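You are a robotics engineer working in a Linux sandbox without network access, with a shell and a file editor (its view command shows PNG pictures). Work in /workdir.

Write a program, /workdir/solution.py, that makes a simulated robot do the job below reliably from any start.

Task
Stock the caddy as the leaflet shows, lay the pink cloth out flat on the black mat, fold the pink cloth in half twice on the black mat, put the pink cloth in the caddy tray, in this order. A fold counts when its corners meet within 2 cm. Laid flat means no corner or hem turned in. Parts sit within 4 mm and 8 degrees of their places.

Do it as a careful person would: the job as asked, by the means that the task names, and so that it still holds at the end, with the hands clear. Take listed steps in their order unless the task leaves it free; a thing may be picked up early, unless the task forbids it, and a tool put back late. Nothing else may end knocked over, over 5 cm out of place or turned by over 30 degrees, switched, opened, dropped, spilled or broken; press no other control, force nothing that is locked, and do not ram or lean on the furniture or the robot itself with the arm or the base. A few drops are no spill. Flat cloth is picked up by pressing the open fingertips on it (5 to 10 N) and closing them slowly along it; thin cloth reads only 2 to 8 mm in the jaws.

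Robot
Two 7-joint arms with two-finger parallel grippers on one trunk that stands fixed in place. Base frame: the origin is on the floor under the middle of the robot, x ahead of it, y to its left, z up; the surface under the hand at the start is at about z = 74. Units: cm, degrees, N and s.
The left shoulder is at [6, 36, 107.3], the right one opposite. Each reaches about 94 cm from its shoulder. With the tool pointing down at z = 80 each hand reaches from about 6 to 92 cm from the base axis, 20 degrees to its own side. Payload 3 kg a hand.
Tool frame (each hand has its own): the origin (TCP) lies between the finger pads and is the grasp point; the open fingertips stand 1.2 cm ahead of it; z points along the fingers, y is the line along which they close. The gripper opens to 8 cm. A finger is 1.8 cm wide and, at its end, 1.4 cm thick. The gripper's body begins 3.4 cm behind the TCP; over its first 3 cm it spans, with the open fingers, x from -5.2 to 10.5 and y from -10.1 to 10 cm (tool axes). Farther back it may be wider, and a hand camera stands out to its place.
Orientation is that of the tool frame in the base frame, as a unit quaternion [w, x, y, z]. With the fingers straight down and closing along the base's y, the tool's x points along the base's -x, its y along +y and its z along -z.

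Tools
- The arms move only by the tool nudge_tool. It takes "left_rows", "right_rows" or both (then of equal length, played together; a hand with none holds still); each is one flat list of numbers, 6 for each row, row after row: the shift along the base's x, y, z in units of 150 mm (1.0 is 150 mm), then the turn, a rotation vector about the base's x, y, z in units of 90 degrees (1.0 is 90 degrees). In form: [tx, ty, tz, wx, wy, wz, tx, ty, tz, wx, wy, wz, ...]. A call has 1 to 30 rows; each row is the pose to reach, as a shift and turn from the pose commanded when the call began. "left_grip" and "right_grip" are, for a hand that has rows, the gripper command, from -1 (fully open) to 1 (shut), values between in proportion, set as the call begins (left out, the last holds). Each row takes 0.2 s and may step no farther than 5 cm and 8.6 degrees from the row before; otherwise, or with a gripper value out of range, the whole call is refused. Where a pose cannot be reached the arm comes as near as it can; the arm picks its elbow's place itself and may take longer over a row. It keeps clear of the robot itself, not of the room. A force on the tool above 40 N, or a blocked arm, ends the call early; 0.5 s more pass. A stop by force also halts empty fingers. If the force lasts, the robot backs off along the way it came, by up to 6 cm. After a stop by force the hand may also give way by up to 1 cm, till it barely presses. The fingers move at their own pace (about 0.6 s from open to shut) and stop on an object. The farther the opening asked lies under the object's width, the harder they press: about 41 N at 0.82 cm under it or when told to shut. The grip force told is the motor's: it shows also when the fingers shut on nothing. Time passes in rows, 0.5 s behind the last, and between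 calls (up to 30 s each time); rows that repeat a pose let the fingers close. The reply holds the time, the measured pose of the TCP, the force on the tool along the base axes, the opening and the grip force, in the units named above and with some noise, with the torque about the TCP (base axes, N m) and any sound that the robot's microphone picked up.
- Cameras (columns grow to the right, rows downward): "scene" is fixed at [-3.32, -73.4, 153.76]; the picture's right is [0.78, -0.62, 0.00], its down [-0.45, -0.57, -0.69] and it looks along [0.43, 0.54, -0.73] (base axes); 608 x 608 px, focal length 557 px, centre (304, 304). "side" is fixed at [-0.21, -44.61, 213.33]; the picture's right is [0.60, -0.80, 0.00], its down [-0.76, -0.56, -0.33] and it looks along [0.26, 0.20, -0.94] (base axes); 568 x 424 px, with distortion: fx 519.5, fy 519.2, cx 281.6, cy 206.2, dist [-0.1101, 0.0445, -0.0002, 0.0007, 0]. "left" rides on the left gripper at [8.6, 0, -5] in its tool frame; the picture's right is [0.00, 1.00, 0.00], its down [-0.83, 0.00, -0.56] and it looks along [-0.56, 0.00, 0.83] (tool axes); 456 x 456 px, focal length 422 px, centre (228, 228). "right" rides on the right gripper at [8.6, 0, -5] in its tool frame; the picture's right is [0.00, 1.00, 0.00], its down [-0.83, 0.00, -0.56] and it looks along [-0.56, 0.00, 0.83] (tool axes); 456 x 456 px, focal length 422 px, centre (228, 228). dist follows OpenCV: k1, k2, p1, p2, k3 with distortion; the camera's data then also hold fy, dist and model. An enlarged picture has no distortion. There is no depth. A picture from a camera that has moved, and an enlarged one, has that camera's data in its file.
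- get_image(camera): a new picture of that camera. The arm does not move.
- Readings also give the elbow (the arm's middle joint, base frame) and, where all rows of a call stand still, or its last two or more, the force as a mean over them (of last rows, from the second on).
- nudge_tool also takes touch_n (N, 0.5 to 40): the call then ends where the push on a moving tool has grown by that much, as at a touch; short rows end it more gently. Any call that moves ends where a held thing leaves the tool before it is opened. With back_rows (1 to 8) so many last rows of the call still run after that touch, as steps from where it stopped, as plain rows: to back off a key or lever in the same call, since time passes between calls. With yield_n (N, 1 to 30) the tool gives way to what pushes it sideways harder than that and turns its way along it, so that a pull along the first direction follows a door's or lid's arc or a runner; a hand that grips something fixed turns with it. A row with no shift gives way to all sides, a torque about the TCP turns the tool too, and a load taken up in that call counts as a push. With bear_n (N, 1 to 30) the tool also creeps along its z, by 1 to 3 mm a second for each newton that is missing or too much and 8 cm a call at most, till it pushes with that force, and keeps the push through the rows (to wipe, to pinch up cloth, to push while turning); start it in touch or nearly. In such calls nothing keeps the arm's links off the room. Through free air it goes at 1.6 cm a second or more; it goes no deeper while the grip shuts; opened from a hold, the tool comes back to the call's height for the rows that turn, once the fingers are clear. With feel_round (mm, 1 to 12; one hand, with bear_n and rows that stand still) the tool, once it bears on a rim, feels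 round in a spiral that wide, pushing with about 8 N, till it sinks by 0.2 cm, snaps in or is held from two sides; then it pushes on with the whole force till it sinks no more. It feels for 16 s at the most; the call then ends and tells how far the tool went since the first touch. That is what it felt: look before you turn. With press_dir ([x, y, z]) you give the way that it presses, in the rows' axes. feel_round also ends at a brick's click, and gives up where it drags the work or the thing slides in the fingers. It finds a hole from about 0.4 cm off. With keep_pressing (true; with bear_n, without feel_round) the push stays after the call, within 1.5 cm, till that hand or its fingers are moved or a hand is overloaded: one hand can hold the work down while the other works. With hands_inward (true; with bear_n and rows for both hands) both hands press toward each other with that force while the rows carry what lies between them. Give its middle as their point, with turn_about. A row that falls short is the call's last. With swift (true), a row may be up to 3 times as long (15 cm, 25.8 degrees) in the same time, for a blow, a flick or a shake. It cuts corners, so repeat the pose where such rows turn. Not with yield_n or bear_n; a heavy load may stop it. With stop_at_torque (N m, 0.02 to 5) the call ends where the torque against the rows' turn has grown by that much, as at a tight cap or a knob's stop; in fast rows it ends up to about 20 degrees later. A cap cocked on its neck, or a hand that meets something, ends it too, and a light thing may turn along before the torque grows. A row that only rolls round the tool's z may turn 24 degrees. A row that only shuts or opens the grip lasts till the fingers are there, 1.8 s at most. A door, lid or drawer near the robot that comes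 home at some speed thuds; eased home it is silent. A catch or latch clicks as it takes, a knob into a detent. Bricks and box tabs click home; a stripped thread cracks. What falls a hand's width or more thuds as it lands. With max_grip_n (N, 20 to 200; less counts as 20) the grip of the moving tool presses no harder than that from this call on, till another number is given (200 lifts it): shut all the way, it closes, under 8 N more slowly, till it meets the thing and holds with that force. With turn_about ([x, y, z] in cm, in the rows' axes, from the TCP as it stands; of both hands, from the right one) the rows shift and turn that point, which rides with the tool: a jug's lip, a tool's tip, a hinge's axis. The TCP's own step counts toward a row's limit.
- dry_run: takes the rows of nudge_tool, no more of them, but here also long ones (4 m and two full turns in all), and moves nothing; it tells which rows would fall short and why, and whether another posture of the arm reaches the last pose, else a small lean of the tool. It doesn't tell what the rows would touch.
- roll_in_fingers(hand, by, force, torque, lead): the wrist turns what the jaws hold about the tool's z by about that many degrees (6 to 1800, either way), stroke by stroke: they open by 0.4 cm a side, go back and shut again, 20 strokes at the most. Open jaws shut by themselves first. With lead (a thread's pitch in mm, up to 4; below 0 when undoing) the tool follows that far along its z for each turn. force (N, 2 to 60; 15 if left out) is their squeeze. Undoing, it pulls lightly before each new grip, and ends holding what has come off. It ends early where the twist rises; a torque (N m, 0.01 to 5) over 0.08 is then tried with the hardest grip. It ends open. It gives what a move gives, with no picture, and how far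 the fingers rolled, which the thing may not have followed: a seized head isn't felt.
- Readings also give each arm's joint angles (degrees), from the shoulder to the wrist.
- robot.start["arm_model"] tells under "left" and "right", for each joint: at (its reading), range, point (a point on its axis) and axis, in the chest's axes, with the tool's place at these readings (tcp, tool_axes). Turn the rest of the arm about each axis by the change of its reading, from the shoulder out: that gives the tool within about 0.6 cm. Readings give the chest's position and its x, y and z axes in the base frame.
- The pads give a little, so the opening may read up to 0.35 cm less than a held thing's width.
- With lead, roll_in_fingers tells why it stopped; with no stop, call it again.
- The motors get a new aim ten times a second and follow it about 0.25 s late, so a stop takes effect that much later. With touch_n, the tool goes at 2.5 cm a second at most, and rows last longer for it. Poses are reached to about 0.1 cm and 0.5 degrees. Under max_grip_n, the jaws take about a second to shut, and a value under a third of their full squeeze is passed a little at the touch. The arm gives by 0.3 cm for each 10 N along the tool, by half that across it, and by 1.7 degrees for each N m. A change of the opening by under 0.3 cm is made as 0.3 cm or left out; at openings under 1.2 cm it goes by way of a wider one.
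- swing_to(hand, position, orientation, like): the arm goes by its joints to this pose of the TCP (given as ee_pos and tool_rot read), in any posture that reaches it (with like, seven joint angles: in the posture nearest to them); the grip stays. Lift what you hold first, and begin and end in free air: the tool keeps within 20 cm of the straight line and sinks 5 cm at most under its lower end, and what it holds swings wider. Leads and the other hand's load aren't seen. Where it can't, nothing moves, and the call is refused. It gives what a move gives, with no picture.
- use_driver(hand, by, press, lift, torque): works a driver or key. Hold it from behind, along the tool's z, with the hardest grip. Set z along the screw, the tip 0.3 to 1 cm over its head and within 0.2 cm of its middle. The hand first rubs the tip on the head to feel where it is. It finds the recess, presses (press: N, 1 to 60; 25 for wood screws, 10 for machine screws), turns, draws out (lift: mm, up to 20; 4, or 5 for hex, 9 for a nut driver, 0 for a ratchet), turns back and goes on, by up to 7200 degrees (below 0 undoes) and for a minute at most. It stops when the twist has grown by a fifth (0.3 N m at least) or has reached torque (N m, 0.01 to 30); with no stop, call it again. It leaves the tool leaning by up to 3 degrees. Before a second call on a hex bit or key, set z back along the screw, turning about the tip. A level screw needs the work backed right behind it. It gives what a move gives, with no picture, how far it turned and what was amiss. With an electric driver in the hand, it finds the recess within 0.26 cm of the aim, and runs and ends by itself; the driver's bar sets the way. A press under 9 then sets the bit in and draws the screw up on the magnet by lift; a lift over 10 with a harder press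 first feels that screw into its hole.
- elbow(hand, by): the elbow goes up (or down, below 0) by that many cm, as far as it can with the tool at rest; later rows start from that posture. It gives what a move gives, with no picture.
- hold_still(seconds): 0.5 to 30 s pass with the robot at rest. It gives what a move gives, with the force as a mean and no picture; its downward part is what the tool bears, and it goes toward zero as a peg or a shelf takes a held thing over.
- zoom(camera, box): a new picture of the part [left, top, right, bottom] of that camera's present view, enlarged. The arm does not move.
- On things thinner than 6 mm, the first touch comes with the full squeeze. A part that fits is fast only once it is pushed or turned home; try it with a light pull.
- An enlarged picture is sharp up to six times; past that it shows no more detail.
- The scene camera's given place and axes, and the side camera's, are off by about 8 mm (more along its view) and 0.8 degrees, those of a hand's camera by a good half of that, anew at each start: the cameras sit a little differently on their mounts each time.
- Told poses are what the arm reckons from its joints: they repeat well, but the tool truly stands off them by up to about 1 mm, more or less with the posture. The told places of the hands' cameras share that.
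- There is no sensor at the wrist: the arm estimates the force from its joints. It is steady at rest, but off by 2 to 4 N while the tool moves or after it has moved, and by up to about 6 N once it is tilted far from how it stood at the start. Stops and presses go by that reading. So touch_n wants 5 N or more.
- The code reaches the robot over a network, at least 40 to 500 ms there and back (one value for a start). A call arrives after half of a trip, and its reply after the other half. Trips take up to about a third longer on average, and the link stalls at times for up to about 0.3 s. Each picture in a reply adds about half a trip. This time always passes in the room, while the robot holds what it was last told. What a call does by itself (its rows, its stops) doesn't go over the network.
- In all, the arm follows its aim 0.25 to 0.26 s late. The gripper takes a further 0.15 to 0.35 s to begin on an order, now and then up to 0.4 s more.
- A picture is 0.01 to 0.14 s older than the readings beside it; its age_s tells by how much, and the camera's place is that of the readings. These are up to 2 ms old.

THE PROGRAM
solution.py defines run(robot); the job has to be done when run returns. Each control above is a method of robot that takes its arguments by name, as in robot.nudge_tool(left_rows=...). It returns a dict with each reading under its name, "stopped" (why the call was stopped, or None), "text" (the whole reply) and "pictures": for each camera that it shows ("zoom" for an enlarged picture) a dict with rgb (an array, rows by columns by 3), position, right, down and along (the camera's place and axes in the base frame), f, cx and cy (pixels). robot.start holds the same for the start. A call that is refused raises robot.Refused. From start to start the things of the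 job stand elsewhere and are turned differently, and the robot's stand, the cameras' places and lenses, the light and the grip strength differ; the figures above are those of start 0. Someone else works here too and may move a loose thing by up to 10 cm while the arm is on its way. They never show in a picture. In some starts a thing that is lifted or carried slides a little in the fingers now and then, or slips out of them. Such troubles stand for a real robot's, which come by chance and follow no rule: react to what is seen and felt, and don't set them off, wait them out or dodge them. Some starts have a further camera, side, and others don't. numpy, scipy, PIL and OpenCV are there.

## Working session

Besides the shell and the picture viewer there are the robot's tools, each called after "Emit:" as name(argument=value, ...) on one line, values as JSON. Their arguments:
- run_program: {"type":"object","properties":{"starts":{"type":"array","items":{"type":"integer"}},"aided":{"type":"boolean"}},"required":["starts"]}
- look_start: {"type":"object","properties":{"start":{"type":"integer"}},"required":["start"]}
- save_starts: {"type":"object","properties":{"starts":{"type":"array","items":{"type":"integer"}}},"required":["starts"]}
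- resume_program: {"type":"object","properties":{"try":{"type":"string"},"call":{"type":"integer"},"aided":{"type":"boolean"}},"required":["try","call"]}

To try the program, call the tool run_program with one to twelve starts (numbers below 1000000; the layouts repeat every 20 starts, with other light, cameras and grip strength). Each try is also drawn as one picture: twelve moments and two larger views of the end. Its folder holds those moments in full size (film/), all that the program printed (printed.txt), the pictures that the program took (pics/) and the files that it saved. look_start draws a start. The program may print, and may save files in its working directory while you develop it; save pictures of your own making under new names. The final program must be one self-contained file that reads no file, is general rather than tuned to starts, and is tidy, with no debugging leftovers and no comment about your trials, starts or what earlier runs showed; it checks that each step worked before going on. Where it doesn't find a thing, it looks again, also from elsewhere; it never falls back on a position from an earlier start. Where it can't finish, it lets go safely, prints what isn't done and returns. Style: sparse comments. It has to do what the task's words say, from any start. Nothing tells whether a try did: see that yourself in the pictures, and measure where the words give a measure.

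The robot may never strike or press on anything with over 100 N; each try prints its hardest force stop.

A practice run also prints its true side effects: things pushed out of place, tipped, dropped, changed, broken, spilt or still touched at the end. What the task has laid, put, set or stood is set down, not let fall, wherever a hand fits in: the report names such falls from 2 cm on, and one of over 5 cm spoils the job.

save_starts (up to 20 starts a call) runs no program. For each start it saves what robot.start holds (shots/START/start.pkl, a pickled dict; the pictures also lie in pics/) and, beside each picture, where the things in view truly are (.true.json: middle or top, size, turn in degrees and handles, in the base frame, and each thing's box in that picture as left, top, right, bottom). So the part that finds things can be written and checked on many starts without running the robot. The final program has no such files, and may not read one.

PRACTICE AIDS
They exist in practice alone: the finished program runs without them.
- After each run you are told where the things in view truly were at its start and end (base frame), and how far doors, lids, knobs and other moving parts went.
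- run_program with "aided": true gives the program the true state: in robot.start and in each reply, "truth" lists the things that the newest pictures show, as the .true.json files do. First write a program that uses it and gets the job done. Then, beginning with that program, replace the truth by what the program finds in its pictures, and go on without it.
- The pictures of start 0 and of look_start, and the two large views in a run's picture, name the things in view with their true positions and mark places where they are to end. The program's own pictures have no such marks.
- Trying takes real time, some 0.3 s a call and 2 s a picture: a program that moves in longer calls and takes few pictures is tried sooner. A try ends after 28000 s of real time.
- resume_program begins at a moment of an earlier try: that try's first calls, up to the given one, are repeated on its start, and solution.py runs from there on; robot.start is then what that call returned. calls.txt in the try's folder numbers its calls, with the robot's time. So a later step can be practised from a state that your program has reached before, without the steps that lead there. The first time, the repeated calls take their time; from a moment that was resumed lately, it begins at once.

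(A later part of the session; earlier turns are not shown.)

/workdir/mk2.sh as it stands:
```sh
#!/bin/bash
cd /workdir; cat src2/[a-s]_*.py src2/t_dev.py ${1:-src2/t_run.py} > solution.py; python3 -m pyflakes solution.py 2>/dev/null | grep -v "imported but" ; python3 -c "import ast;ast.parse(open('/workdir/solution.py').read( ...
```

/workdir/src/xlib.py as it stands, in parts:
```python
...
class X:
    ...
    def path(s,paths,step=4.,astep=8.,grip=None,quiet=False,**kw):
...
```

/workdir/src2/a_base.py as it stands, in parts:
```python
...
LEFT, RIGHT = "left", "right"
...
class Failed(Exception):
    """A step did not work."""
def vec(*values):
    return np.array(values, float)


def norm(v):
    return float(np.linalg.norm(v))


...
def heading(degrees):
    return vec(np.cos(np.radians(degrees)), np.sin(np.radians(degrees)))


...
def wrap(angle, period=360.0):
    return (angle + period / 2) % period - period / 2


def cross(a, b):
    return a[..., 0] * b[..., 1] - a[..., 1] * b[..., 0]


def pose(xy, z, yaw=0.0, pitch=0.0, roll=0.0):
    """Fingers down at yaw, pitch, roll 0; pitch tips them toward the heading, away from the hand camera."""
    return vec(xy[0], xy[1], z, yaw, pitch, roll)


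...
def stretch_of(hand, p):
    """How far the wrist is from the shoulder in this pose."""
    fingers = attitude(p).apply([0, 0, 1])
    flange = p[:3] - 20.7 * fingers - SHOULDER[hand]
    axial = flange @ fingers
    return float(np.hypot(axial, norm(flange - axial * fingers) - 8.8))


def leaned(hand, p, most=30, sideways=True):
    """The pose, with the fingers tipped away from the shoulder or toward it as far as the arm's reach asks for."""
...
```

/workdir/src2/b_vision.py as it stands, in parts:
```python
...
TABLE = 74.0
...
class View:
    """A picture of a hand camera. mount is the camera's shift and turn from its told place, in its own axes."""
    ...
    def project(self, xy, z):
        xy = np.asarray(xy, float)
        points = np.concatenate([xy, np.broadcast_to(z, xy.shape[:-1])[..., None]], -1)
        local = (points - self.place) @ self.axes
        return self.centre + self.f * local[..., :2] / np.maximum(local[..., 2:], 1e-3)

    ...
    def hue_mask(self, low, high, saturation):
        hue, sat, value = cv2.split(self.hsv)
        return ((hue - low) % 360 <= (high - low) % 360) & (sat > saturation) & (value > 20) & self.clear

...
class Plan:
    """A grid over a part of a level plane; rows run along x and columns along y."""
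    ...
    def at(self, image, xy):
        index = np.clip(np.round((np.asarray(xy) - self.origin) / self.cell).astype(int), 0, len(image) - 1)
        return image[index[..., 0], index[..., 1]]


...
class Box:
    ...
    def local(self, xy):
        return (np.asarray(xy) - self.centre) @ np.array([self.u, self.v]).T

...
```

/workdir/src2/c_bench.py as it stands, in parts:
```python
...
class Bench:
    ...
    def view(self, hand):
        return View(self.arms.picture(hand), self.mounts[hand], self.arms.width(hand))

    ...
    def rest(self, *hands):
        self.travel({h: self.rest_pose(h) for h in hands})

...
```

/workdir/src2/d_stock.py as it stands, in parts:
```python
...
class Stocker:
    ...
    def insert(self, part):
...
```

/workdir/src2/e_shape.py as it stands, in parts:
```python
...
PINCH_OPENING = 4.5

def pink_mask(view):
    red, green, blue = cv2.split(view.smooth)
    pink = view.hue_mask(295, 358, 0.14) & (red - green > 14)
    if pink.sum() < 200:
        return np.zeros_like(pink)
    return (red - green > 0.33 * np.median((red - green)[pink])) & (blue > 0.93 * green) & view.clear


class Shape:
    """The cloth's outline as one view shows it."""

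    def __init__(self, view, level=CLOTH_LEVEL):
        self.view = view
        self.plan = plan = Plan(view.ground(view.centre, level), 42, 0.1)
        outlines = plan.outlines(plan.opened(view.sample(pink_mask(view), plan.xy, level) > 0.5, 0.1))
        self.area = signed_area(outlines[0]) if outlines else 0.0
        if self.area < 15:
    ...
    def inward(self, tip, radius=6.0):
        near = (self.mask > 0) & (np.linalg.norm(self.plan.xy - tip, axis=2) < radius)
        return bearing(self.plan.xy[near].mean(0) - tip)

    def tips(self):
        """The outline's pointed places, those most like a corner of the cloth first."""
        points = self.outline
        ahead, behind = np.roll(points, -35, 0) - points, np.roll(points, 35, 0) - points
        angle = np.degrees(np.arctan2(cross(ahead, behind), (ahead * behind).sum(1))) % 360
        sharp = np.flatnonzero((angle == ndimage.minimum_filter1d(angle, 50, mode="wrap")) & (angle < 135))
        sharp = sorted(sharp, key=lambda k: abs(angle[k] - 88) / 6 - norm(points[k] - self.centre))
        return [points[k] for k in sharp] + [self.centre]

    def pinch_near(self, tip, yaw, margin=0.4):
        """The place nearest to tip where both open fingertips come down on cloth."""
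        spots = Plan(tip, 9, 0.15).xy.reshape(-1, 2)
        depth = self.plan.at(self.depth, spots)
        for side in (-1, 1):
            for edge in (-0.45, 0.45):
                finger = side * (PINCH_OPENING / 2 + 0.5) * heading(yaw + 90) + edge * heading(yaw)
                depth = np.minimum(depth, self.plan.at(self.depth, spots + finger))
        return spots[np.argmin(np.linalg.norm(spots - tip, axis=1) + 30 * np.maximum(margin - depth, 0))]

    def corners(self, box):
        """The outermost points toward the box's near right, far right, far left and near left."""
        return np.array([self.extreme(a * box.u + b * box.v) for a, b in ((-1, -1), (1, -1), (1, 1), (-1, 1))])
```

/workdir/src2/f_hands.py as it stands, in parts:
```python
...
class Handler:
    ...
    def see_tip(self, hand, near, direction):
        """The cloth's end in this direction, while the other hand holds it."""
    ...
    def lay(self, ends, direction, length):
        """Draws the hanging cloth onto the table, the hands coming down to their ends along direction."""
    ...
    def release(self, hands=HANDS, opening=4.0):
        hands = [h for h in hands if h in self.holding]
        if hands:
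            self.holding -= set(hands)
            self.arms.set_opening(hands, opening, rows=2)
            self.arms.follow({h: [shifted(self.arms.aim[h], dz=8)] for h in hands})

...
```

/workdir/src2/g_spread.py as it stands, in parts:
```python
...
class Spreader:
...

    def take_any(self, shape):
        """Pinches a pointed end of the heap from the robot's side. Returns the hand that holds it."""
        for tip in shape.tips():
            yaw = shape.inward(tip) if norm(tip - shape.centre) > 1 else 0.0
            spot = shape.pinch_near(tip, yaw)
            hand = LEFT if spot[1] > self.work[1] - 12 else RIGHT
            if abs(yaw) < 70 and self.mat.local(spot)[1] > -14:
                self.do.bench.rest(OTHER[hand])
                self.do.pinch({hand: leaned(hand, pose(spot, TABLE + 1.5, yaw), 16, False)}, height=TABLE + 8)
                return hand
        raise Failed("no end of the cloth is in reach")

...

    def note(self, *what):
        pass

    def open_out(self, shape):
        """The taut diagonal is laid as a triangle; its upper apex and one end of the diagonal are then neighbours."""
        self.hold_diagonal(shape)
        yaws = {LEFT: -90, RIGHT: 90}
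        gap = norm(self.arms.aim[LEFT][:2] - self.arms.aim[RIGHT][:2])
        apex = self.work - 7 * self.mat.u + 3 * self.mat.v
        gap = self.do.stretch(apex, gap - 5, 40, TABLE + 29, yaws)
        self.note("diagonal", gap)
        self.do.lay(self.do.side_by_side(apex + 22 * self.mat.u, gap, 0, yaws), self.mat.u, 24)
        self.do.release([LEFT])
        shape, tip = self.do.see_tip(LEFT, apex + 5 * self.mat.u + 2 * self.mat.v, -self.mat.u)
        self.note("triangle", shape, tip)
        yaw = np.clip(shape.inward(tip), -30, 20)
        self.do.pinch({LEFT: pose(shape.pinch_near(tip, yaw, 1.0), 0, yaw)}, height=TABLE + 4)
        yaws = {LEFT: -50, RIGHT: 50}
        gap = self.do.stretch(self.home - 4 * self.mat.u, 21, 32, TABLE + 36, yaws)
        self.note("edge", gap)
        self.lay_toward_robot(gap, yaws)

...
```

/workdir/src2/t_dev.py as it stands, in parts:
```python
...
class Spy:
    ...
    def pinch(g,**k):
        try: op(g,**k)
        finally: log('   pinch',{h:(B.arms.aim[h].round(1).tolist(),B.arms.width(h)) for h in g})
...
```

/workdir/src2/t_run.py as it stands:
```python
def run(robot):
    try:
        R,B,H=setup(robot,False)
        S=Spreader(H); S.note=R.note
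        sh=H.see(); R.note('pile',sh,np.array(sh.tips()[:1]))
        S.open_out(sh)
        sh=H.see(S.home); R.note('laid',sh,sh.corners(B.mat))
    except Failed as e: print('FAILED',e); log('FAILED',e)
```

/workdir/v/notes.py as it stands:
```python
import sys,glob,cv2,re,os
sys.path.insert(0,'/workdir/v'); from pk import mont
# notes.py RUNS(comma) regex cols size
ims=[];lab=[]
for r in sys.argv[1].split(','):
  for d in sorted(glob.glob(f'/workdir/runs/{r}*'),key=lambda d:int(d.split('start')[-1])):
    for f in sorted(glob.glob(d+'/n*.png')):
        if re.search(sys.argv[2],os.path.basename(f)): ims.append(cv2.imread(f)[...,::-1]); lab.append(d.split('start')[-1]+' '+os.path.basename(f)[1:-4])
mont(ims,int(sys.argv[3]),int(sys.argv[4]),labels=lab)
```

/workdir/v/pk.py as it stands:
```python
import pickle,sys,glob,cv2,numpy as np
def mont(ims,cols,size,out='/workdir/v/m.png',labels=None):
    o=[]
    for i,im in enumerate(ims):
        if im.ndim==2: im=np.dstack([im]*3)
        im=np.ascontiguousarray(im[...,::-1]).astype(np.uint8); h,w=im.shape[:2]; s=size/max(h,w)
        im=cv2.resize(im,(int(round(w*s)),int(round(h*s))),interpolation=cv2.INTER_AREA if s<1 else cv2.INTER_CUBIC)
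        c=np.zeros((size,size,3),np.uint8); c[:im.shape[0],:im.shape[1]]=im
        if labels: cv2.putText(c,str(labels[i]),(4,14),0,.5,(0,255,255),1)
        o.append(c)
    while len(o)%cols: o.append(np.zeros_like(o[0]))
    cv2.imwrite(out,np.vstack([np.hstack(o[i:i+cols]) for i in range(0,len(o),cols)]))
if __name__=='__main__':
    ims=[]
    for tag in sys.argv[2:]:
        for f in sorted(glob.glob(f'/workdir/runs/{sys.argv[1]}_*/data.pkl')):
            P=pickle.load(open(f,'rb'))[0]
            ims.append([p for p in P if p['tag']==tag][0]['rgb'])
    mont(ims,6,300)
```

Emit:
run_program(starts=[1,2,4,6,8,9,10,11,13,14,15,16], aided=true)

```text
start 1: the program ran to its end; ended at 15 s after 11 calls; force stops 0; side effects: none; picture: runs/045_start1/film.png
truly, at the start (base frame, cm): spray bottle middle [42.7, -55.5, 79.7], turned 18.0 degrees; glue stick middle [39.0, -36.9, 78.6], turned -156.0 degrees; oil dropper middle [43.9, -47.3, 78.4], turned -82.0 degrees; tube of nozzle needles middle [41.3, -31.5, 78.3], turned -119.0 degrees; pink cloth middle [59.4, 19.9, 75.9], its own corners [[48.9, 15.7, 74.1], [59.9, 17.3, 74.1], [67.9, 30.9, 74.1], [60.0, 13.3, 74.1]], 22% lying open; black mat top [58.2, -8.0, 74.3], turned -90.0 degrees; caddy tray top [59.7, -44.5, 74.7], turned -90.0 degrees; cleaning caddy middle [59.7, -41.8, 75.6], turned -90.0 degrees
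truly, at the end (base frame, cm): spray bottle middle [42.7, -55.5, 79.7], turned 18.0 degrees; glue stick middle [39.0, -36.9, 78.6], turned -156.0 degrees; oil dropper middle [43.9, -47.3, 78.4], turned -82.0 degrees; tube of nozzle needles middle [41.3, -31.5, 78.3], turned -119.0 degrees; pink cloth middle [59.4, 19.9, 75.9], its own corners [[48.9, 15.7, 74.1], [59.9, 17.3, 74.1], [67.9, 30.9, 74.1], [60.0, 13.3, 74.1]], 22% lying open; black mat top [58.2, -8.0, 74.3], turned -90.0 degrees; caddy tray top [59.7, -44.5, 74.7], turned -90.0 degrees; cleaning caddy middle [59.7, -41.8, 75.6], turned -90.0 degrees

start 2: the program ran to its end; ended at 11 s after 11 calls; force stops 0; side effects: none; picture: runs/045_start2/film.png
truly, at the start (base frame, cm): spray bottle middle [43.7, -34.7, 79.7], turned -29.0 degrees; glue stick middle [48.9, -42.6, 78.6], turned -119.0 degrees; oil dropper middle [48.1, -23.4, 78.4], turned -109.0 degrees; tube of nozzle needles middle [48.7, -19.3, 78.3], turned -123.0 degrees; pink cloth middle [69.0, 41.4, 76.0], its own corners [[58.5, 37.6, 74.1], [68.9, 40.3, 74.1], [74.7, 50.8, 74.1], [71.0, 33.1, 74.3]], 20% lying open; black mat top [63.2, 7.0, 74.3], turned -90.0 degrees; caddy tray top [64.7, -29.5, 74.7], turned -90.0 degrees; cleaning caddy middle [64.7, -26.8, 75.6], turned -90.0 degrees
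truly, at the end (base frame, cm): spray bottle middle [43.7, -34.7, 79.7], turned -29.0 degrees; glue stick middle [48.9, -42.6, 78.6], turned -119.0 degrees; oil dropper middle [48.1, -23.4, 78.4], turned -109.0 degrees; tube of nozzle needles middle [48.7, -19.3, 78.3], turned -123.0 degrees; pink cloth middle [69.0, 41.4, 76.0], its own corners [[58.5, 37.6, 74.1], [68.9, 40.3, 74.1], [74.7, 50.8, 74.1], [71.0, 33.1, 74.3]], 20% lying open; black mat top [63.2, 7.0, 74.3], turned -90.0 degrees; caddy tray top [64.7, -29.5, 74.7], turned -90.0 degrees

start 4: the program ran to its end; ended at 10 s after 7 calls; force stops 0; side effects: none; picture: runs/045_start4/film.png
truly, at the start (base frame, cm): spray bottle middle [48.4, -42.8, 79.7], turned 155.0 degrees; glue stick middle [43.8, -9.8, 78.6], turned -153.0 degrees; oil dropper middle [44.0, -28.5, 78.4], turned -109.0 degrees; tube of nozzle needles middle [48.9, -18.2, 78.3], turned -113.0 degrees; pink cloth middle [59.5, 41.2, 76.4], its own corners [[48.0, 41.0, 74.3], [60.1, 39.8, 74.1], [68.2, 51.1, 74.1], [53.0, 37.3, 77.7]], 19% lying open; black mat top [63.2, 7.0, 74.3], turned -90.0 degrees; caddy tray top [64.7, -29.5, 74.7], turned -90.0 degrees; cleaning caddy middle [64.7, -26.8, 75.6], turned -90.0 degrees
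truly, at the end (base frame, cm): spray bottle middle [48.4, -42.8, 79.7], turned 155.0 degrees; glue stick middle [43.8, -9.8, 78.6], turned -153.0 degrees; oil dropper middle [44.0, -28.5, 78.4], turned -109.0 degrees; tube of nozzle needles middle [48.9, -18.2, 78.3], turned -113.0 degrees; pink cloth middle [59.5, 41.2, 76.4], its own corners [[48.0, 41.0, 74.3], [60.1, 39.8, 74.1], [68.2, 51.1, 74.1], [53.0, 37.3, 77.7]], 19% lying open; black mat top [63.2, 7.0, 74.3], turned -90.0 degrees; caddy tray top [64.7, -29.5, 74.7], turned -90.0 degrees

start 6: the program ran to its end; ended at 15 s after 11 calls; force stops 0; side effects: none; picture: runs/045_start6/film.png
truly, at the start (base frame, cm): spray bottle middle [46.5, -42.9, 79.7], turned 93.0 degrees; glue stick middle [41.1, -42.9, 78.6], turned 26.0 degrees; oil dropper middle [44.0, -52.7, 78.4], turned -79.0 degrees; tube of nozzle needles middle [39.2, -36.5, 78.3], turned -99.0 degrees; pink cloth middle [64.7, 13.4, 76.0], its own corners [[52.3, 13.3, 74.3], [62.7, 14.1, 74.1], [76.5, 22.4, 74.3], [61.3, 7.2, 74.9]], 20% lying open; black mat top [58.2, -13.0, 74.3], turned -90.0 degrees; caddy tray top [59.7, -49.5, 74.7], turned -90.0 degrees; cleaning caddy middle [59.7, -46.8, 75.6], turned -90.0 degrees
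truly, at the end (base frame, cm): spray bottle middle [46.5, -42.9, 79.7], turned 93.0 degrees; glue stick middle [41.1, -42.9, 78.6], turned 26.0 degrees; oil dropper middle [44.0, -52.7, 78.4], turned -79.0 degrees; tube of nozzle needles middle [39.2, -36.5, 78.3], turned -99.0 degrees; pink cloth middle [64.7, 13.4, 76.0], its own corners [[52.3, 13.3, 74.3], [62.7, 14.1, 74.1], [76.5, 22.4, 74.3], [61.3, 7.2, 74.9]], 20% lying open; black mat top [58.2, -13.0, 74.3], turned -90.0 degrees; caddy tray top [59.7, -49.5, 74.7], turned -90.0 degrees; cleaning caddy middle [59.7, -46.8, 75.6], turned -90.0 degrees

start 8: the program ran to its end; ended at 13 s after 11 calls; force stops 0; side effects: none; picture: runs/045_start8/film.png
truly, at the start (base frame, cm): spray bottle middle [47.1, -45.7, 79.7], turned -163.0 degrees; glue stick middle [39.1, -22.6, 78.6], turned 167.0 degrees; oil dropper middle [45.7, -34.5, 78.4], turned -60.0 degrees; tube of nozzle needles middle [40.2, -14.8, 78.3], turned -60.0 degrees; pink cloth middle [64.2, 33.8, 75.9], its own corners [[53.1, 32.1, 74.1], [62.5, 33.7, 74.1], [73.5, 43.1, 74.1], [61.3, 28.3, 74.9]], 20% lying open; black mat top [58.2, 7.0, 74.3], turned -90.0 degrees; caddy tray top [59.7, -29.5, 74.7], turned -90.0 degrees; cleaning caddy middle [59.7, -26.8, 75.6], turned -90.0 degrees
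truly, at the end (base frame, cm): spray bottle middle [47.1, -45.7, 79.7], turned -163.0 degrees; glue stick middle [39.1, -22.6, 78.6], turned 167.0 degrees; oil dropper middle [45.7, -34.5, 78.4], turned -60.0 degrees; tube of nozzle needles middle [40.2, -14.8, 78.3], turned -60.0 degrees; pink cloth middle [64.2, 33.8, 75.9], its own corners [[53.1, 32.1, 74.1], [62.5, 33.7, 74.1], [73.5, 43.1, 74.1], [61.3, 28.3, 74.9]], 20% lying open; black mat top [58.2, 7.0, 74.3], turned -90.0 degrees; caddy tray top [59.7, -29.5, 74.7], turned -90.0 degrees

start 9: the program ran to its end; ended at 15 s after 9 calls; force stops 0; side effects: none; picture: runs/045_start9/film.png
truly, at the start (base frame, cm): spray bottle middle [45.2, -51.1, 79.7], turned 44.0 degrees; glue stick middle [40.4, -20.5, 78.6], turned -13.0 degrees; oil dropper middle [38.7, -30.4, 78.4], turned -101.0 degrees; tube of nozzle needles middle [36.0, -20.5, 78.3], turned -120.0 degrees; pink cloth middle [58.5, 40.2, 76.4], its own corners [[49.0, 34.3, 74.1], [60.3, 38.2, 74.1], [64.1, 51.3, 74.1], [58.3, 34.5, 74.8]], 19% lying open; black mat top [53.2, 7.0, 74.3], turned -90.0 degrees; caddy tray top [54.7, -29.5, 74.7], turned -90.0 degrees; cleaning caddy middle [54.7, -26.8, 75.6], turned -90.0 degrees
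truly, at the end (base frame, cm): spray bottle middle [45.2, -51.1, 79.7], turned 44.0 degrees; glue stick middle [40.4, -20.5, 78.6], turned -13.0 degrees; oil dropper middle [38.7, -30.4, 78.4], turned -101.0 degrees; tube of nozzle needles middle [36.0, -20.5, 78.3], turned -120.0 degrees; pink cloth middle [58.5, 40.2, 76.4], its own corners [[49.0, 34.3, 74.1], [60.3, 38.2, 74.1], [64.1, 51.3, 74.1], [58.3, 34.5, 74.8]], 19% lying open; black mat top [53.2, 7.0, 74.3], turned -90.0 degrees; caddy tray top [54.7, -29.5, 74.7], turned -90.0 degrees; filament spool middle [93.0, 64.0, 77.2], turned -90.0 degrees; cleaning caddy middle [54.7, -26.8, 75.6], turned -90.0 degrees

start 10: the program ran to its end; ended at 15 s after 9 calls; force stops 0; side effects: none; picture: runs/045_start10/film.png
truly, at the start (base frame, cm): spray bottle middle [36.8, -38.4, 79.7], turned -31.0 degrees; glue stick middle [33.4, -16.0, 78.6], turned -82.0 degrees; oil dropper middle [40.1, -32.5, 78.4], turned -73.0 degrees; tube of nozzle needles middle [36.8, -21.7, 78.3], turned -88.0 degrees; pink cloth middle [57.5, 40.9, 75.9], its own corners [[47.0, 41.1, 74.5], [58.0, 39.6, 74.1], [65.2, 49.6, 74.1], [53.8, 34.7, 74.1]], 20% lying open; black mat top [53.2, 7.0, 74.3], turned -90.0 degrees; caddy tray top [54.7, -29.5, 74.7], turned -90.0 degrees; cleaning caddy middle [54.7, -26.8, 75.6], turned -90.0 degrees; leaflet middle [85.0, 2.3, 87.3], turned -98.0 degrees
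truly, at the end (base frame, cm): spray bottle middle [36.8, -38.4, 79.7], turned -31.0 degrees; glue stick middle [33.4, -16.0, 78.6], turned -82.0 degrees; oil dropper middle [40.1, -32.5, 78.4], turned -73.0 degrees; tube of nozzle needles middle [36.8, -21.7, 78.3], turned -88.0 degrees; pink cloth middle [57.5, 40.9, 75.9], its own corners [[47.0, 41.1, 74.5], [58.0, 39.6, 74.1], [65.2, 49.6, 74.1], [53.8, 34.7, 74.1]], 20% lying open; black mat top [53.2, 7.0, 74.3], turned -90.0 degrees; caddy tray top [54.7, -29.5, 74.7], turned -90.0 degrees; filament spool middle [93.0, 64.0, 77.2], turned -90.0 degrees; cleaning caddy middle [54.7, -26.8, 75.6], turned -90.0 degrees

start 11: the program ran to its end; ended at 10 s after 9 calls; force stops 0; side effects: none; picture: runs/045_start11/film.png
truly, at the start (base frame, cm): spray bottle middle [47.2, -54.5, 79.7], turned 123.0 degrees; glue stick middle [40.1, -34.3, 78.6], turned 67.0 degrees; oil dropper middle [36.5, -39.6, 78.4], turned -80.0 degrees; tube of nozzle needles middle [33.7, -28.3, 78.3], turned -66.0 degrees; pink cloth middle [59.3, 31.3, 76.0], its own corners [[51.3, 24.6, 74.1], [60.2, 30.2, 74.1], [62.4, 41.1, 74.4], [62.1, 25.2, 74.1]], 19% lying open; black mat top [53.2, -3.0, 74.3], turned -90.0 degrees; caddy tray top [54.7, -39.5, 74.7], turned -90.0 degrees; cleaning caddy middle [54.7, -36.8, 75.6], turned -90.0 degrees
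truly, at the end (base frame, cm): spray bottle middle [47.2, -54.5, 79.7], turned 123.0 degrees; glue stick middle [40.1, -34.3, 78.6], turned 67.0 degrees; oil dropper middle [36.5, -39.6, 78.4], turned -80.0 degrees; pink cloth middle [59.3, 31.3, 76.0], its own corners [[51.3, 24.6, 74.1], [60.2, 30.2, 74.1], [62.4, 41.1, 74.4], [62.1, 25.2, 74.1]], 19% lying open; black mat top [53.2, -3.0, 74.3], turned -90.0 degrees; caddy tray top [54.7, -39.5, 74.7], turned -90.0 degrees; cleaning caddy middle [54.7, -36.8, 75.6], turned -90.0 degrees; filament spool middle [93.0, 54.0, 77.2], turned -90.0 degrees

start 13: the program ran to its end; ended at 11 s after 7 calls; force stops 0; side effects: none; picture: runs/045_start13/film.png
truly, at the start (base frame, cm): spray bottle middle [44.6, -65.2, 79.7], turned 99.0 degrees; glue stick middle [38.2, -45.1, 78.6], turned -99.0 degrees; oil dropper middle [37.7, -54.0, 78.4], turned -73.0 degrees; tube of nozzle needles middle [37.0, -39.6, 78.3], turned -63.0 degrees; pink cloth middle [55.7, 14.3, 76.0], its own corners [[43.8, 9.2, 74.1], [55.5, 14.1, 74.1], [62.5, 25.5, 74.1], [55.2, 8.0, 74.1]], 26% lying open; black mat top [53.2, -13.0, 74.3], turned -90.0 degrees; caddy tray top [54.7, -49.5, 74.7], turned -90.0 degrees; cleaning caddy middle [54.7, -46.8, 75.6], turned -90.0 degrees
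truly, at the end (base frame, cm): spray bottle middle [44.6, -65.2, 79.7], turned 99.0 degrees; glue stick middle [38.2, -45.1, 78.6], turned -99.0 degrees; oil dropper middle [37.7, -54.0, 78.4], turned -73.0 degrees; tube of nozzle needles middle [37.0, -39.6, 78.3], turned -63.0 degrees; pink cloth middle [55.7, 14.3, 76.0], its own corners [[43.8, 9.2, 74.1], [55.5, 14.1, 74.1], [62.5, 25.5, 74.1], [55.2, 8.0, 74.1]], 26% lying open; black mat top [53.2, -13.0, 74.3], turned -90.0 degrees; caddy tray top [54.7, -49.5, 74.7], turned -90.0 degrees; cleaning caddy middle [54.7, -46.8, 75.6], turned -90.0 degrees

start 14: the program ran to its end; ended at 14 s after 11 calls; force stops 0; side effects: none; picture: runs/045_start14/film.png
truly, at the start (base frame, cm): spray bottle middle [46.0, -56.9, 79.7], turned 147.0 degrees; glue stick middle [51.5, -30.4, 78.6], turned -95.0 degrees; oil dropper middle [48.3, -36.9, 78.4], turned -120.0 degrees; tube of nozzle needles middle [52.0, -35.7, 78.3], turned -94.0 degrees; pink cloth middle [69.0, 18.8, 75.9], its own corners [[57.8, 15.3, 74.1], [68.0, 19.2, 74.1], [77.3, 29.7, 74.2], [70.7, 10.1, 74.1]], 27% lying open; black mat top [63.2, -8.0, 74.3], turned -90.0 degrees; caddy tray top [64.7, -44.5, 74.7], turned -90.0 degrees; cleaning caddy middle [64.7, -41.8, 75.6], turned -90.0 degrees
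truly, at the end (base frame, cm): spray bottle middle [46.0, -56.9, 79.7], turned 147.0 degrees; glue stick middle [51.5, -30.4, 78.6], turned -95.0 degrees; oil dropper middle [48.3, -36.9, 78.4], turned -120.0 degrees; tube of nozzle needles middle [52.0, -35.7, 78.3], turned -94.0 degrees; pink cloth middle [69.0, 18.8, 75.9], its own corners [[57.8, 15.3, 74.1], [68.0, 19.2, 74.1], [77.3, 29.7, 74.2], [70.7, 10.1, 74.1]], 27% lying open; black mat top [63.2, -8.0, 74.3], turned -90.0 degrees; caddy tray top [64.7, -44.5, 74.7], turned -90.0 degrees; cleaning caddy middle [64.7, -41.8, 75.6], turned -90.0 degrees

start 15: the program ran to its end; ended at 8 s after 7 calls; force stops 0; side effects: none; picture: runs/045_start15/film.png
truly, at the start (base frame, cm): spray bottle middle [47.9, -66.3, 79.7], turned 150.0 degrees; glue stick middle [55.1, -68.3, 78.6], turned 46.0 degrees; oil dropper middle [45.9, -49.0, 78.4], turned -120.0 degrees; tube of nozzle needles middle [41.3, -38.3, 78.3], turned -73.0 degrees; pink cloth middle [59.0, 19.0, 75.9], its own corners [[46.9, 13.6, 74.1], [59.6, 18.2, 74.1], [62.7, 31.9, 74.1], [62.0, 9.5, 76.1]], 23% lying open; black mat top [58.2, -13.0, 74.3], turned -90.0 degrees; caddy tray top [59.7, -49.5, 74.7], turned -90.0 degrees; cleaning caddy middle [59.7, -46.8, 75.6], turned -90.0 degrees; leaflet middle [91.4, -33.6, 87.3], turned -85.0 degrees
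truly, at the end (base frame, cm): spray bottle middle [47.9, -66.3, 79.7], turned 150.0 degrees; glue stick middle [55.1, -68.3, 78.6], turned 46.0 degrees; oil dropper middle [45.9, -49.0, 78.4], turned -120.0 degrees; tube of nozzle needles middle [41.3, -38.3, 78.3], turned -73.0 degrees; pink cloth middle [59.0, 19.0, 75.9], its own corners [[46.9, 13.6, 74.1], [59.6, 18.2, 74.1], [62.7, 31.9, 74.1], [62.0, 9.5, 76.1]], 23% lying open; black mat top [58.2, -13.0, 74.3], turned -90.0 degrees; caddy tray top [59.7, -49.5, 74.7], turned -90.0 degrees; cleaning caddy middle [59.7, -46.8, 75.6], turned -90.0 degrees

start 16: the program ran to its end; ended at 9 s after 7 calls; force stops 0; side effects: none; picture: runs/045_start16/film.png
truly, at the start (base frame, cm): spray bottle middle [49.7, -51.0, 79.7], turned -4.0 degrees; glue stick middle [46.1, -28.6, 78.6], turned 166.0 degrees; oil dropper middle [46.8, -40.4, 78.4], turned -85.0 degrees; tube of nozzle needles middle [39.5, -24.8, 78.3], turned -68.0 degrees; pink cloth middle [58.8, 36.7, 76.3], its own corners [[47.7, 38.5, 74.5], [59.0, 37.0, 74.1], [67.2, 46.2, 74.1], [51.9, 34.9, 78.5]], 20% lying open; black mat top [58.2, 2.0, 74.3], turned -90.0 degrees; caddy tray top [59.7, -34.5, 74.7], turned -90.0 degrees; cleaning caddy middle [59.7, -31.8, 75.6], turned -90.0 degrees
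truly, at the end (base frame, cm): spray bottle middle [49.7, -51.0, 79.7], turned -4.0 degrees; glue stick middle [46.1, -28.6, 78.6], turned 166.0 degrees; oil dropper middle [46.8, -40.4, 78.4], turned -85.0 degrees; tube of nozzle needles middle [39.5, -24.8, 78.3], turned -68.0 degrees; pink cloth middle [58.8, 36.7, 76.3], its own corners [[47.7, 38.5, 74.5], [59.0, 37.0, 74.1], [67.2, 46.2, 74.1], [51.9, 34.9, 78.5]], 20% lying open; black mat top [58.2, 2.0, 74.3], turned -90.0 degrees; caddy tray top [59.7, -34.5, 74.7], turned -90.0 degrees; cleaning caddy middle [59.7, -31.8, 75.6], turned -90.0 degrees
```

```bash
cd /workdir; python3 v/notes.py 045 'close' 4 456; python3 - <<'EOF'
import json,glob
for s in range(20):
    for f in glob.glob(f'/workdir/shots/{s}/pics/*.true.json'):
        d=json.load(open(f)); d=d if isinstance(d,list) else d.get('things',d)
        m=[t for t in d if 'spool' in t['name']]
        if m: print(s,{k:v for k,v in m[0].items() if k in('middle','size')}); break
EOF
```

```text
(no output)
```

View /workdir/v/m.png

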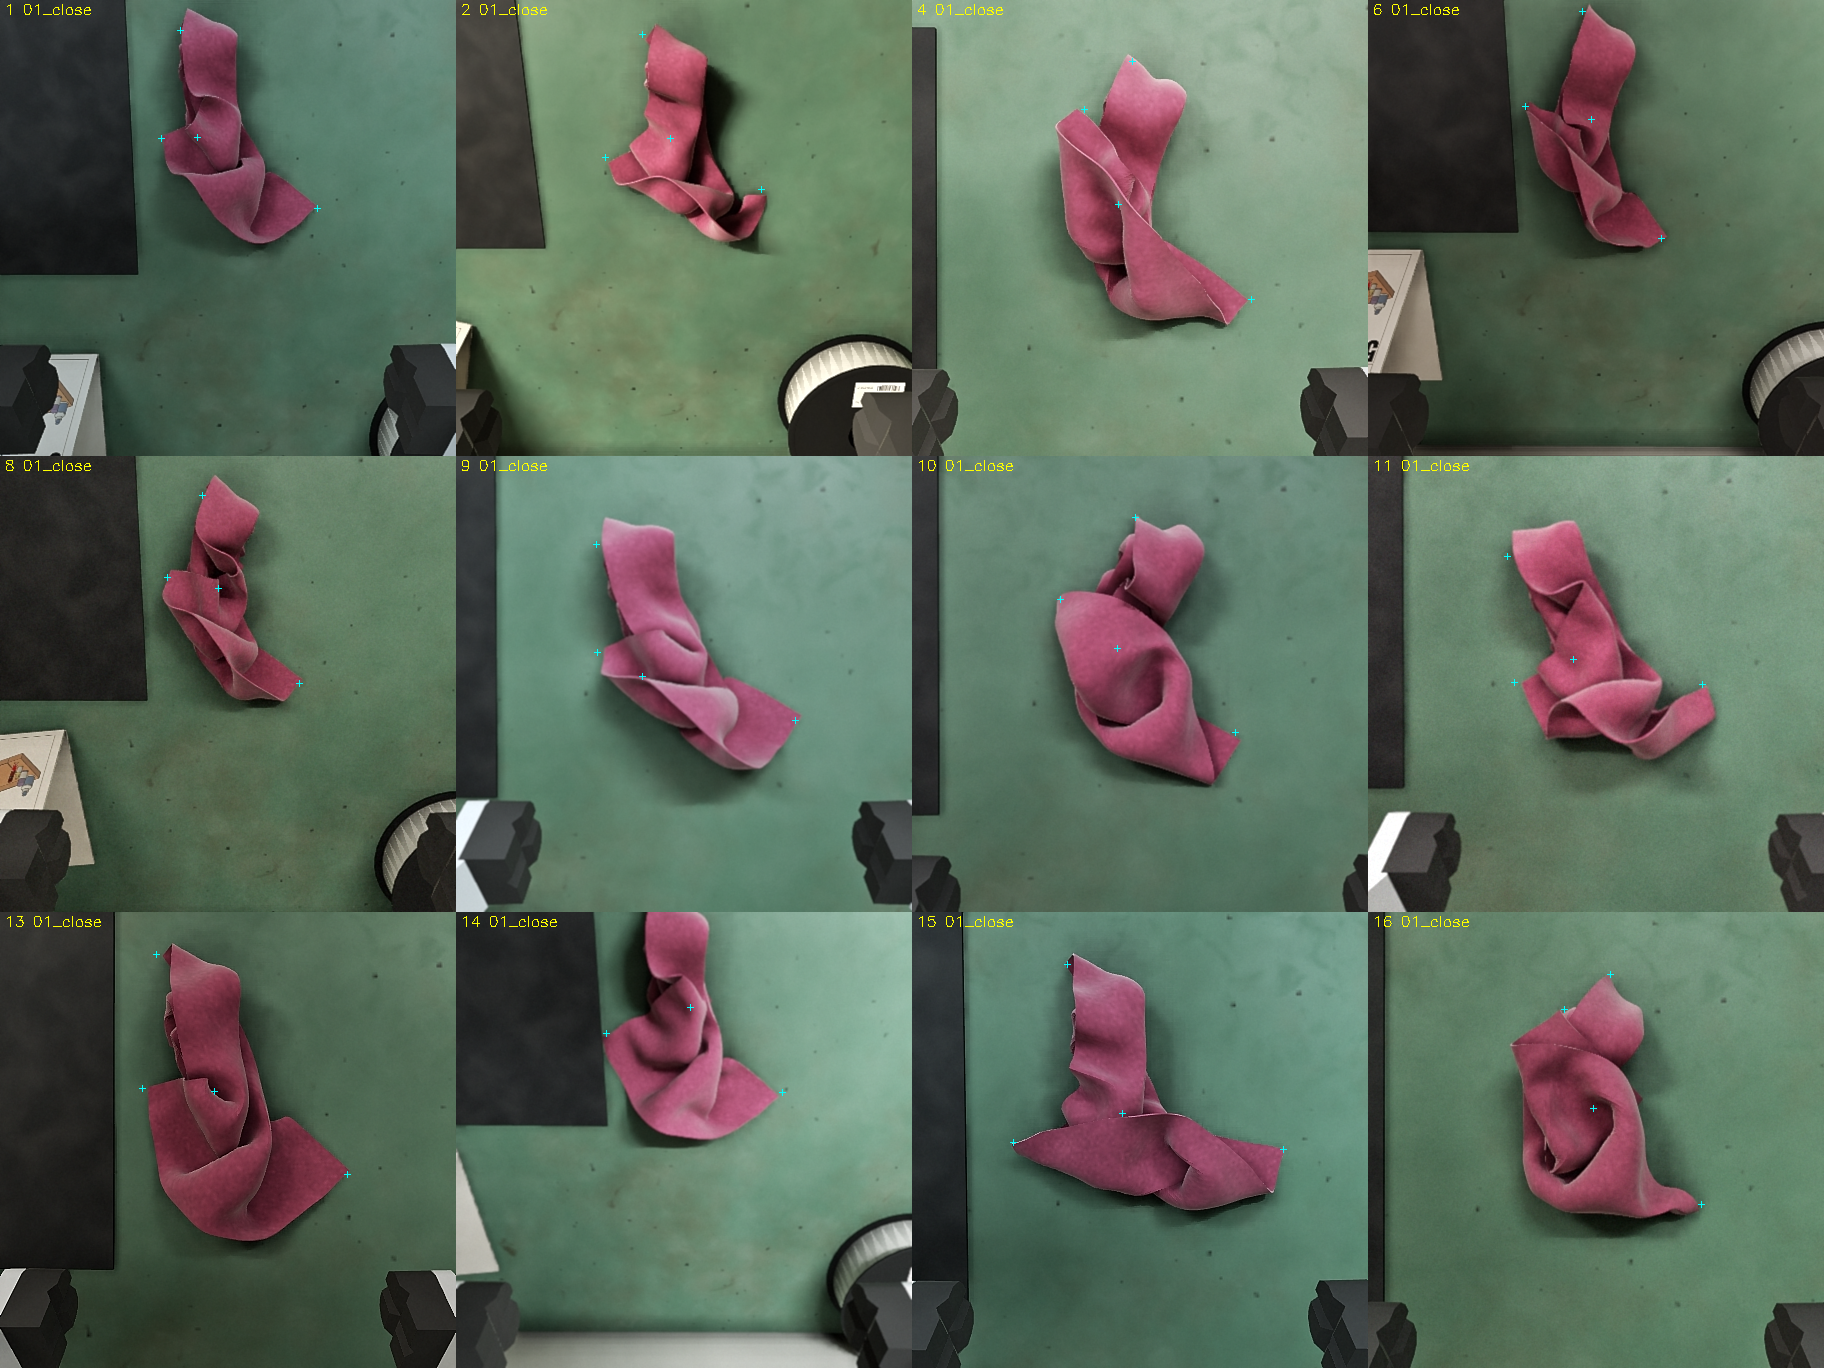

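```bash
cd /workdir; python3 - <<'EOF'
import re
p='src2/e_shape.py'; s=open(p).read()
a=s.index('def pink_mask'); b=s.index('class Shape')
s=s[:a]+'''def pink_mask(view):
    red, green, blue = cv2.split(view.smooth)
    excess, share = red - green, (red - green) / (red + green + 8)
    pink = view.hue_mask(295, 358, 0.14) & (excess > 14)
    if pink.sum() < 200:
        return np.zeros_like(pink)
    nearby = cv2.dilate(excess, np.ones((7, 7), np.uint8))
    coloured = cv2.dilate((share > 0.55 * np.median(share[pink])).astype(np.uint8), np.ones((5, 5), np.uint8)) > 0
    return coloured & (excess > np.maximum(0.3 * nearby, 7)) & (blue > 0.93 * green) & view.clear


'''+s[b:]
a=s.index('    def tips'); b=s.index('    def corners')
s=s[:a]+'''    def tips(self):
        """The outline's pointed places, those that stick out most first."""
        points = self.outline
        ahead, behind = np.roll(points, -35, 0) - points, np.roll(points, 35, 0) - points
        angle = np.degrees(np.arctan2(cross(ahead, behind), (ahead * behind).sum(1))) % 360
        sharp = np.flatnonzero((angle == ndimage.minimum_filter1d(angle, 50, mode="wrap")) & (angle < 135))
        reach = {k: norm(points[k] - self.centre) + 0.25 * points[k] @ vec(1, 1) - max(angle[k] - 95, 0) / 8 for k in sharp}
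        return [points[k] for k in sorted(reach, key=reach.get, reverse=True)] + [self.centre]

    def pinch_near(self, tip, yaw, margin=0.4):
        """The place near tip where both open fingertips come down on cloth, or astride a narrow end."""
        spots = Plan(tip, 6, 0.15).xy.reshape(-1, 2)
        middle, distance = self.plan.at(self.depth, spots), np.linalg.norm(spots - tip, axis=1)
        cost = np.abs(distance - 3.3) - 1.5 * np.minimum(middle, 1.5)
        for side in (-1, 1):
            for edge in (-0.45, 0.45):
                finger = side * (PINCH_OPENING / 2 + 0.5) * heading(yaw + 90) + edge * heading(yaw)
                cost += np.maximum(margin - self.plan.at(self.depth, spots + finger), 0) * 0.6 / margin
        return spots[cost.argmin()]

'''+s[b:]
open(p,'w').write(s)
EOF
cat > v/ld.py <<'EOF'
import sys,glob,pickle,numpy as np,cv2
sys.path.insert(0,'/workdir/v')
from pk import mont
G={}
exec(''.join(open(f).read() for f in sorted(glob.glob('/workdir/src2/[a-s]_*.py'))),G)
globals().update({k:v for k,v in G.items() if not k.startswith('__')})
def load(f):
    d,c=pickle.load(open(f,'rb')); v=View.__new__(View); v.__dict__.update(d); v.rgb=v.rgb.astype(np.float32)
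    v.smooth=cv2.GaussianBlur(v.rgb,(0,0),0.8); v.hsv=cv2.cvtColor(v.smooth,cv2.COLOR_RGB2HSV); return v,c
def files(pat): return sorted(glob.glob('/workdir/runs/'+pat),key=lambda f:(f.split('/')[3].split('_')[0],int(f.split('start')[-1].split('/')[0].split('_')[0]),f))
def lab(f): return f.split('runs/')[1].replace('_start',' s').replace('.pkl','').replace('/n',' ')
def dots(im,v,P,z=74.4,r=2,col=(255,255,0)):
    for p in v.project(np.reshape(P,(-1,2)),z): cv2.circle(im,tuple(int(round(t)) for t in p),r,col,-1)
EOF
cat > v/t1.py <<'EOF'
from ld import *
ims=[];L=[]
for f in files('045*/n00*.pkl')+files('044*/n00*.pkl')+files('044_start5/n01*.pkl')+files('044_start0/n0[125]*.pkl'):
    v,c=load(f); sh=Shape(v); im=v.rgb.astype(np.uint8).copy(); t=sh.tips()[0]; y=sh.inward(t); p=sh.pinch_near(t,y)
    dots(im,v,sh.outline[::3],r=0,col=(255,255,255)); dots(im,v,[t]); dots(im,v,[p+2.75*heading(y+90),p-2.75*heading(y+90)],col=(0,0,255),r=3)
    q=v.project(sh.centre,74.4).astype(int); q=np.clip(q,130,456-130); im=im[q[1]-130:q[1]+130,q[0]-130:q[0]+130]
    ims.append(im); L.append(lab(f)+f' {y:.0f}')
mont(ims,5,380,labels=L)
EOF
cd v; python3 t1.py
```

```text
(no output)
```

View /workdir/v/m.png

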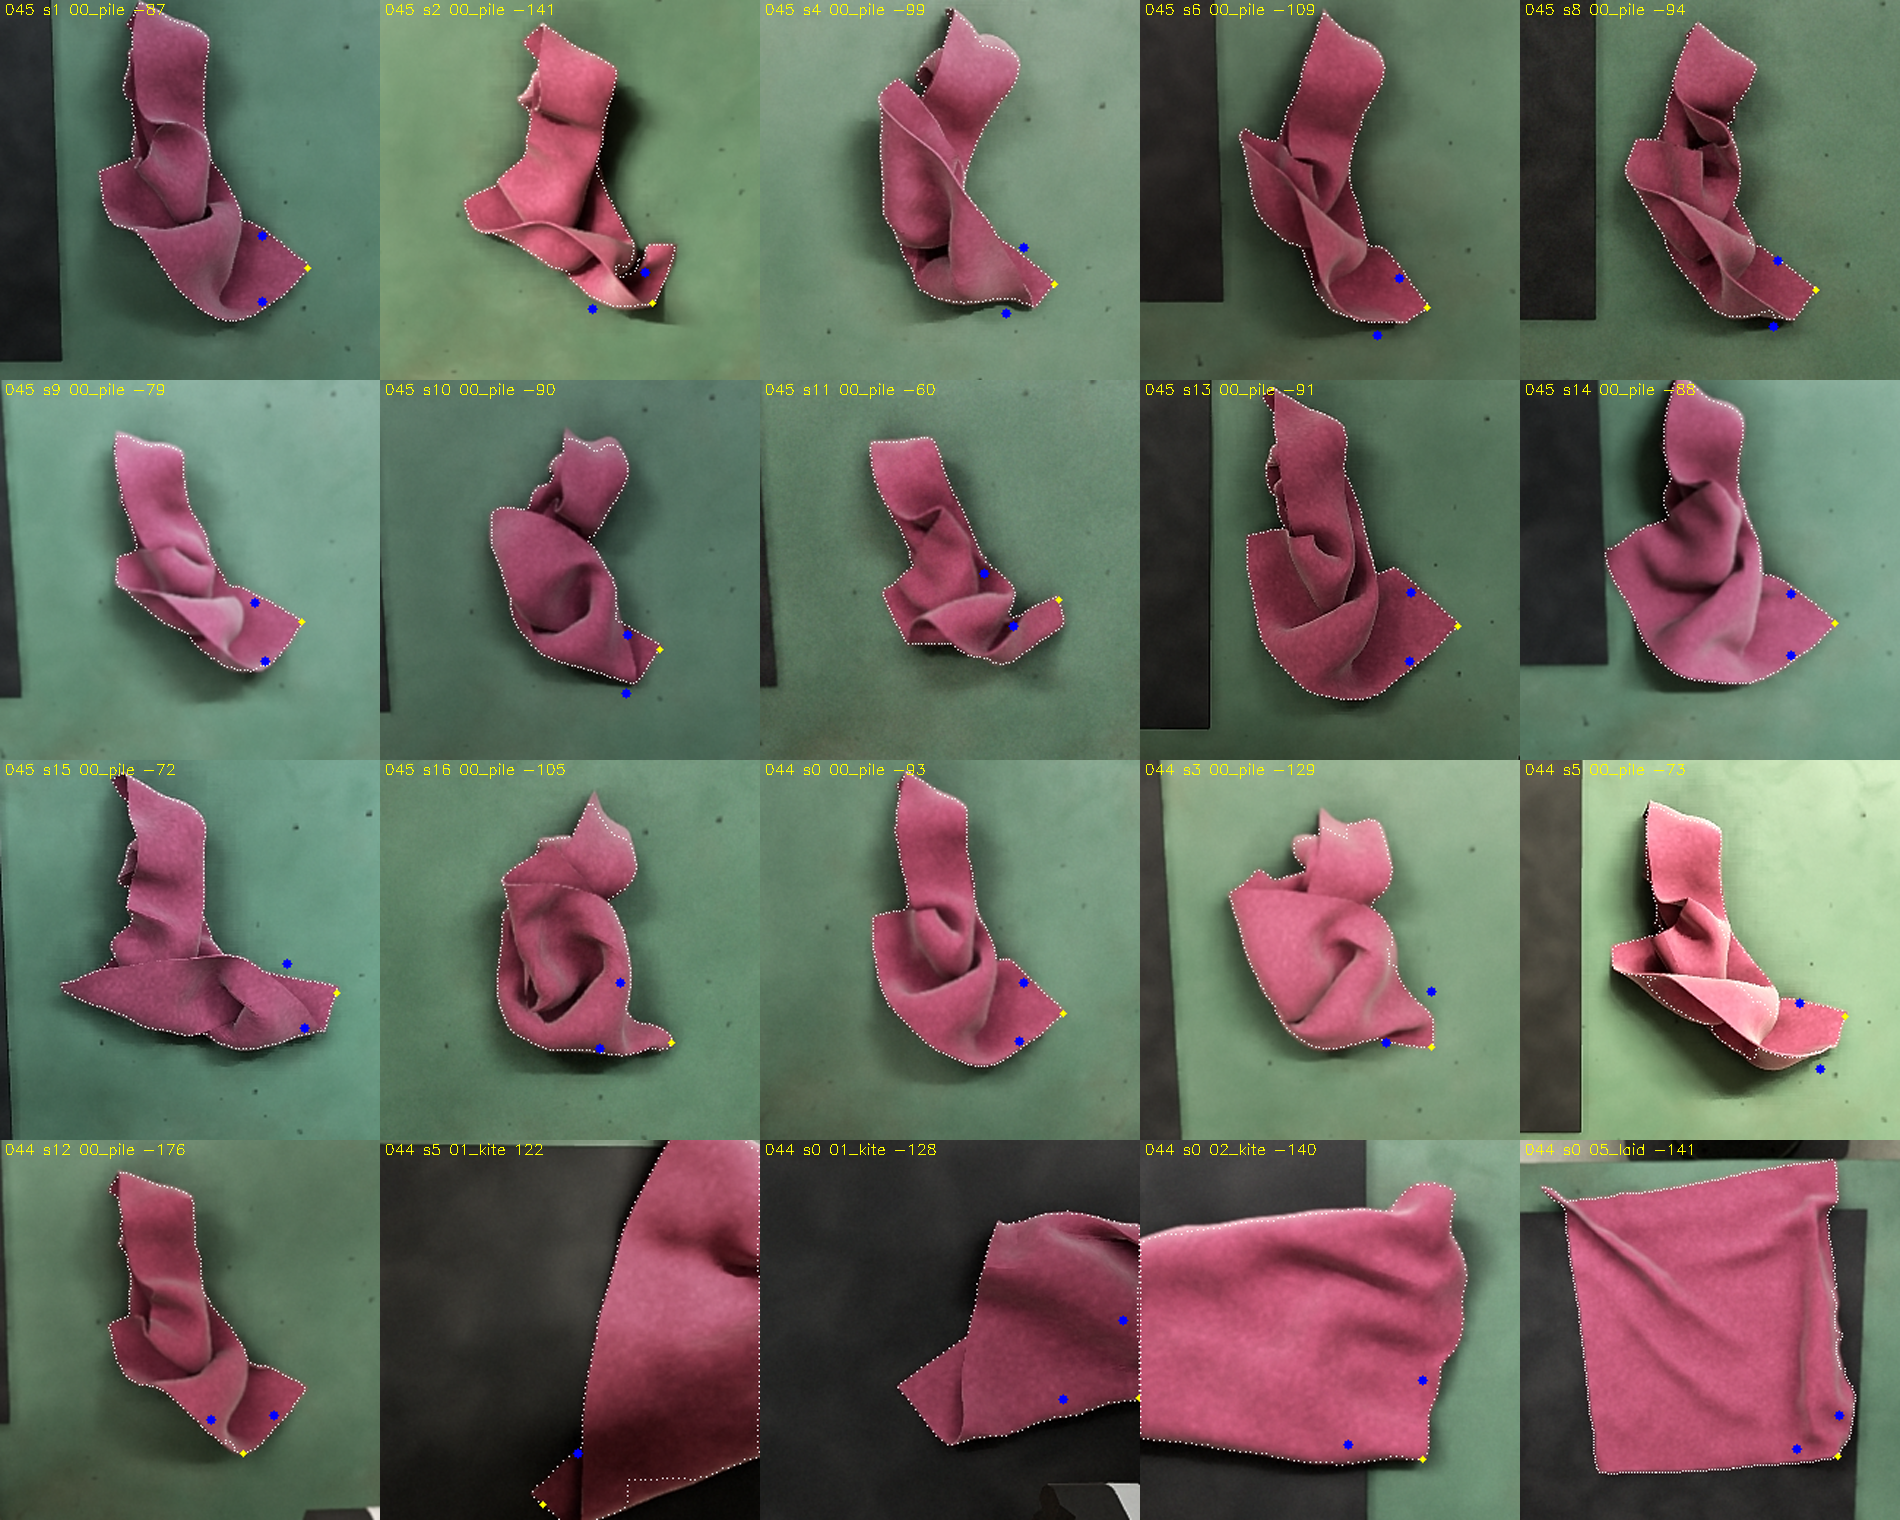

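```bash
cd /workdir; python3 - <<'EOF'
p='src2/e_shape.py'; s=open(p).read()
s=s.replace("0.25 * points[k] @ vec(1, 1)","0.3 * points[k][1]")
s=s.replace("cost = np.abs(distance - 3.3) - 1.5 * np.minimum(middle, 1.5)","cost = np.abs(distance - 3.3) + 5 * np.maximum(distance - 4.2, 0) - 1.5 * np.minimum(middle, 1.5)")
open(p,'w').write(s)
p='src2/g_spread.py'; s=open(p).read()
a=s.index('    def take_any'); b=s.index('    def note')
s=s[:a]+'''    def take_tip(self, shape, tips):
        """Pinches one of the tips with the left hand. Returns the yaw at which the cloth trails to the right."""
        for tip in tips:
            inward = shape.inward(tip)
            yaw = wrap(inward + 35, 180) - 35
            grip = leaned(LEFT, pose(shape.pinch_near(tip, yaw), TABLE + 1.5, yaw), most=16, sideways=False)
            if stretch_of(LEFT, grip) < 70.5 and self.mat.local(grip[:2])[1] > -12:
                self.do.pinch({LEFT: grip}, height=TABLE + 7)
                return self.mat.yaw + (-90 if abs(wrap(yaw - inward)) < 90 else 70)
        raise Failed("no end of the cloth is in reach")

    def hold_diagonal(self, shape):
        """Hung by one corner, the cloth trails the opposite one; hung by any other point, it trails some corner."""
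        tips, end = shape.tips(), self.work + 21 * self.mat.v
        for _ in range(4):
            self.do.bench.rest(RIGHT)
            yaw = self.take_tip(shape, tips)
            self.do.lay({LEFT: pose(end, 0, yaw)}, self.mat.v, 41)
            shape, tip = self.do.see_tip(RIGHT, end - 31 * self.mat.v, -self.mat.v)
            self.note("kite", shape, tip, norm(tip - end))
            if norm(tip - end) > 31:
                turn = np.clip(shape.inward(tip), 60, 120)
                self.do.pinch({RIGHT: pose(shape.pinch_near(tip, turn), 0, turn)}, height=TABLE + 4)
                return {LEFT: yaw - self.mat.yaw, RIGHT: 90}
            self.do.release()
            tips = [tip]
        raise Failed("two opposite corners were not found")

'''+s[b:]
s=s.replace('''        self.hold_diagonal(shape)
        yaws = {LEFT: -90, RIGHT: 90}
''','''        yaws = self.hold_diagonal(shape)
''')
s=s.replace("shape.pinch_near(tip, yaw, 1.0)","shape.pinch_near(tip, yaw)")
open(p,'w').write(s)
EOF
./mk2.sh
```

```text
(no output)
```

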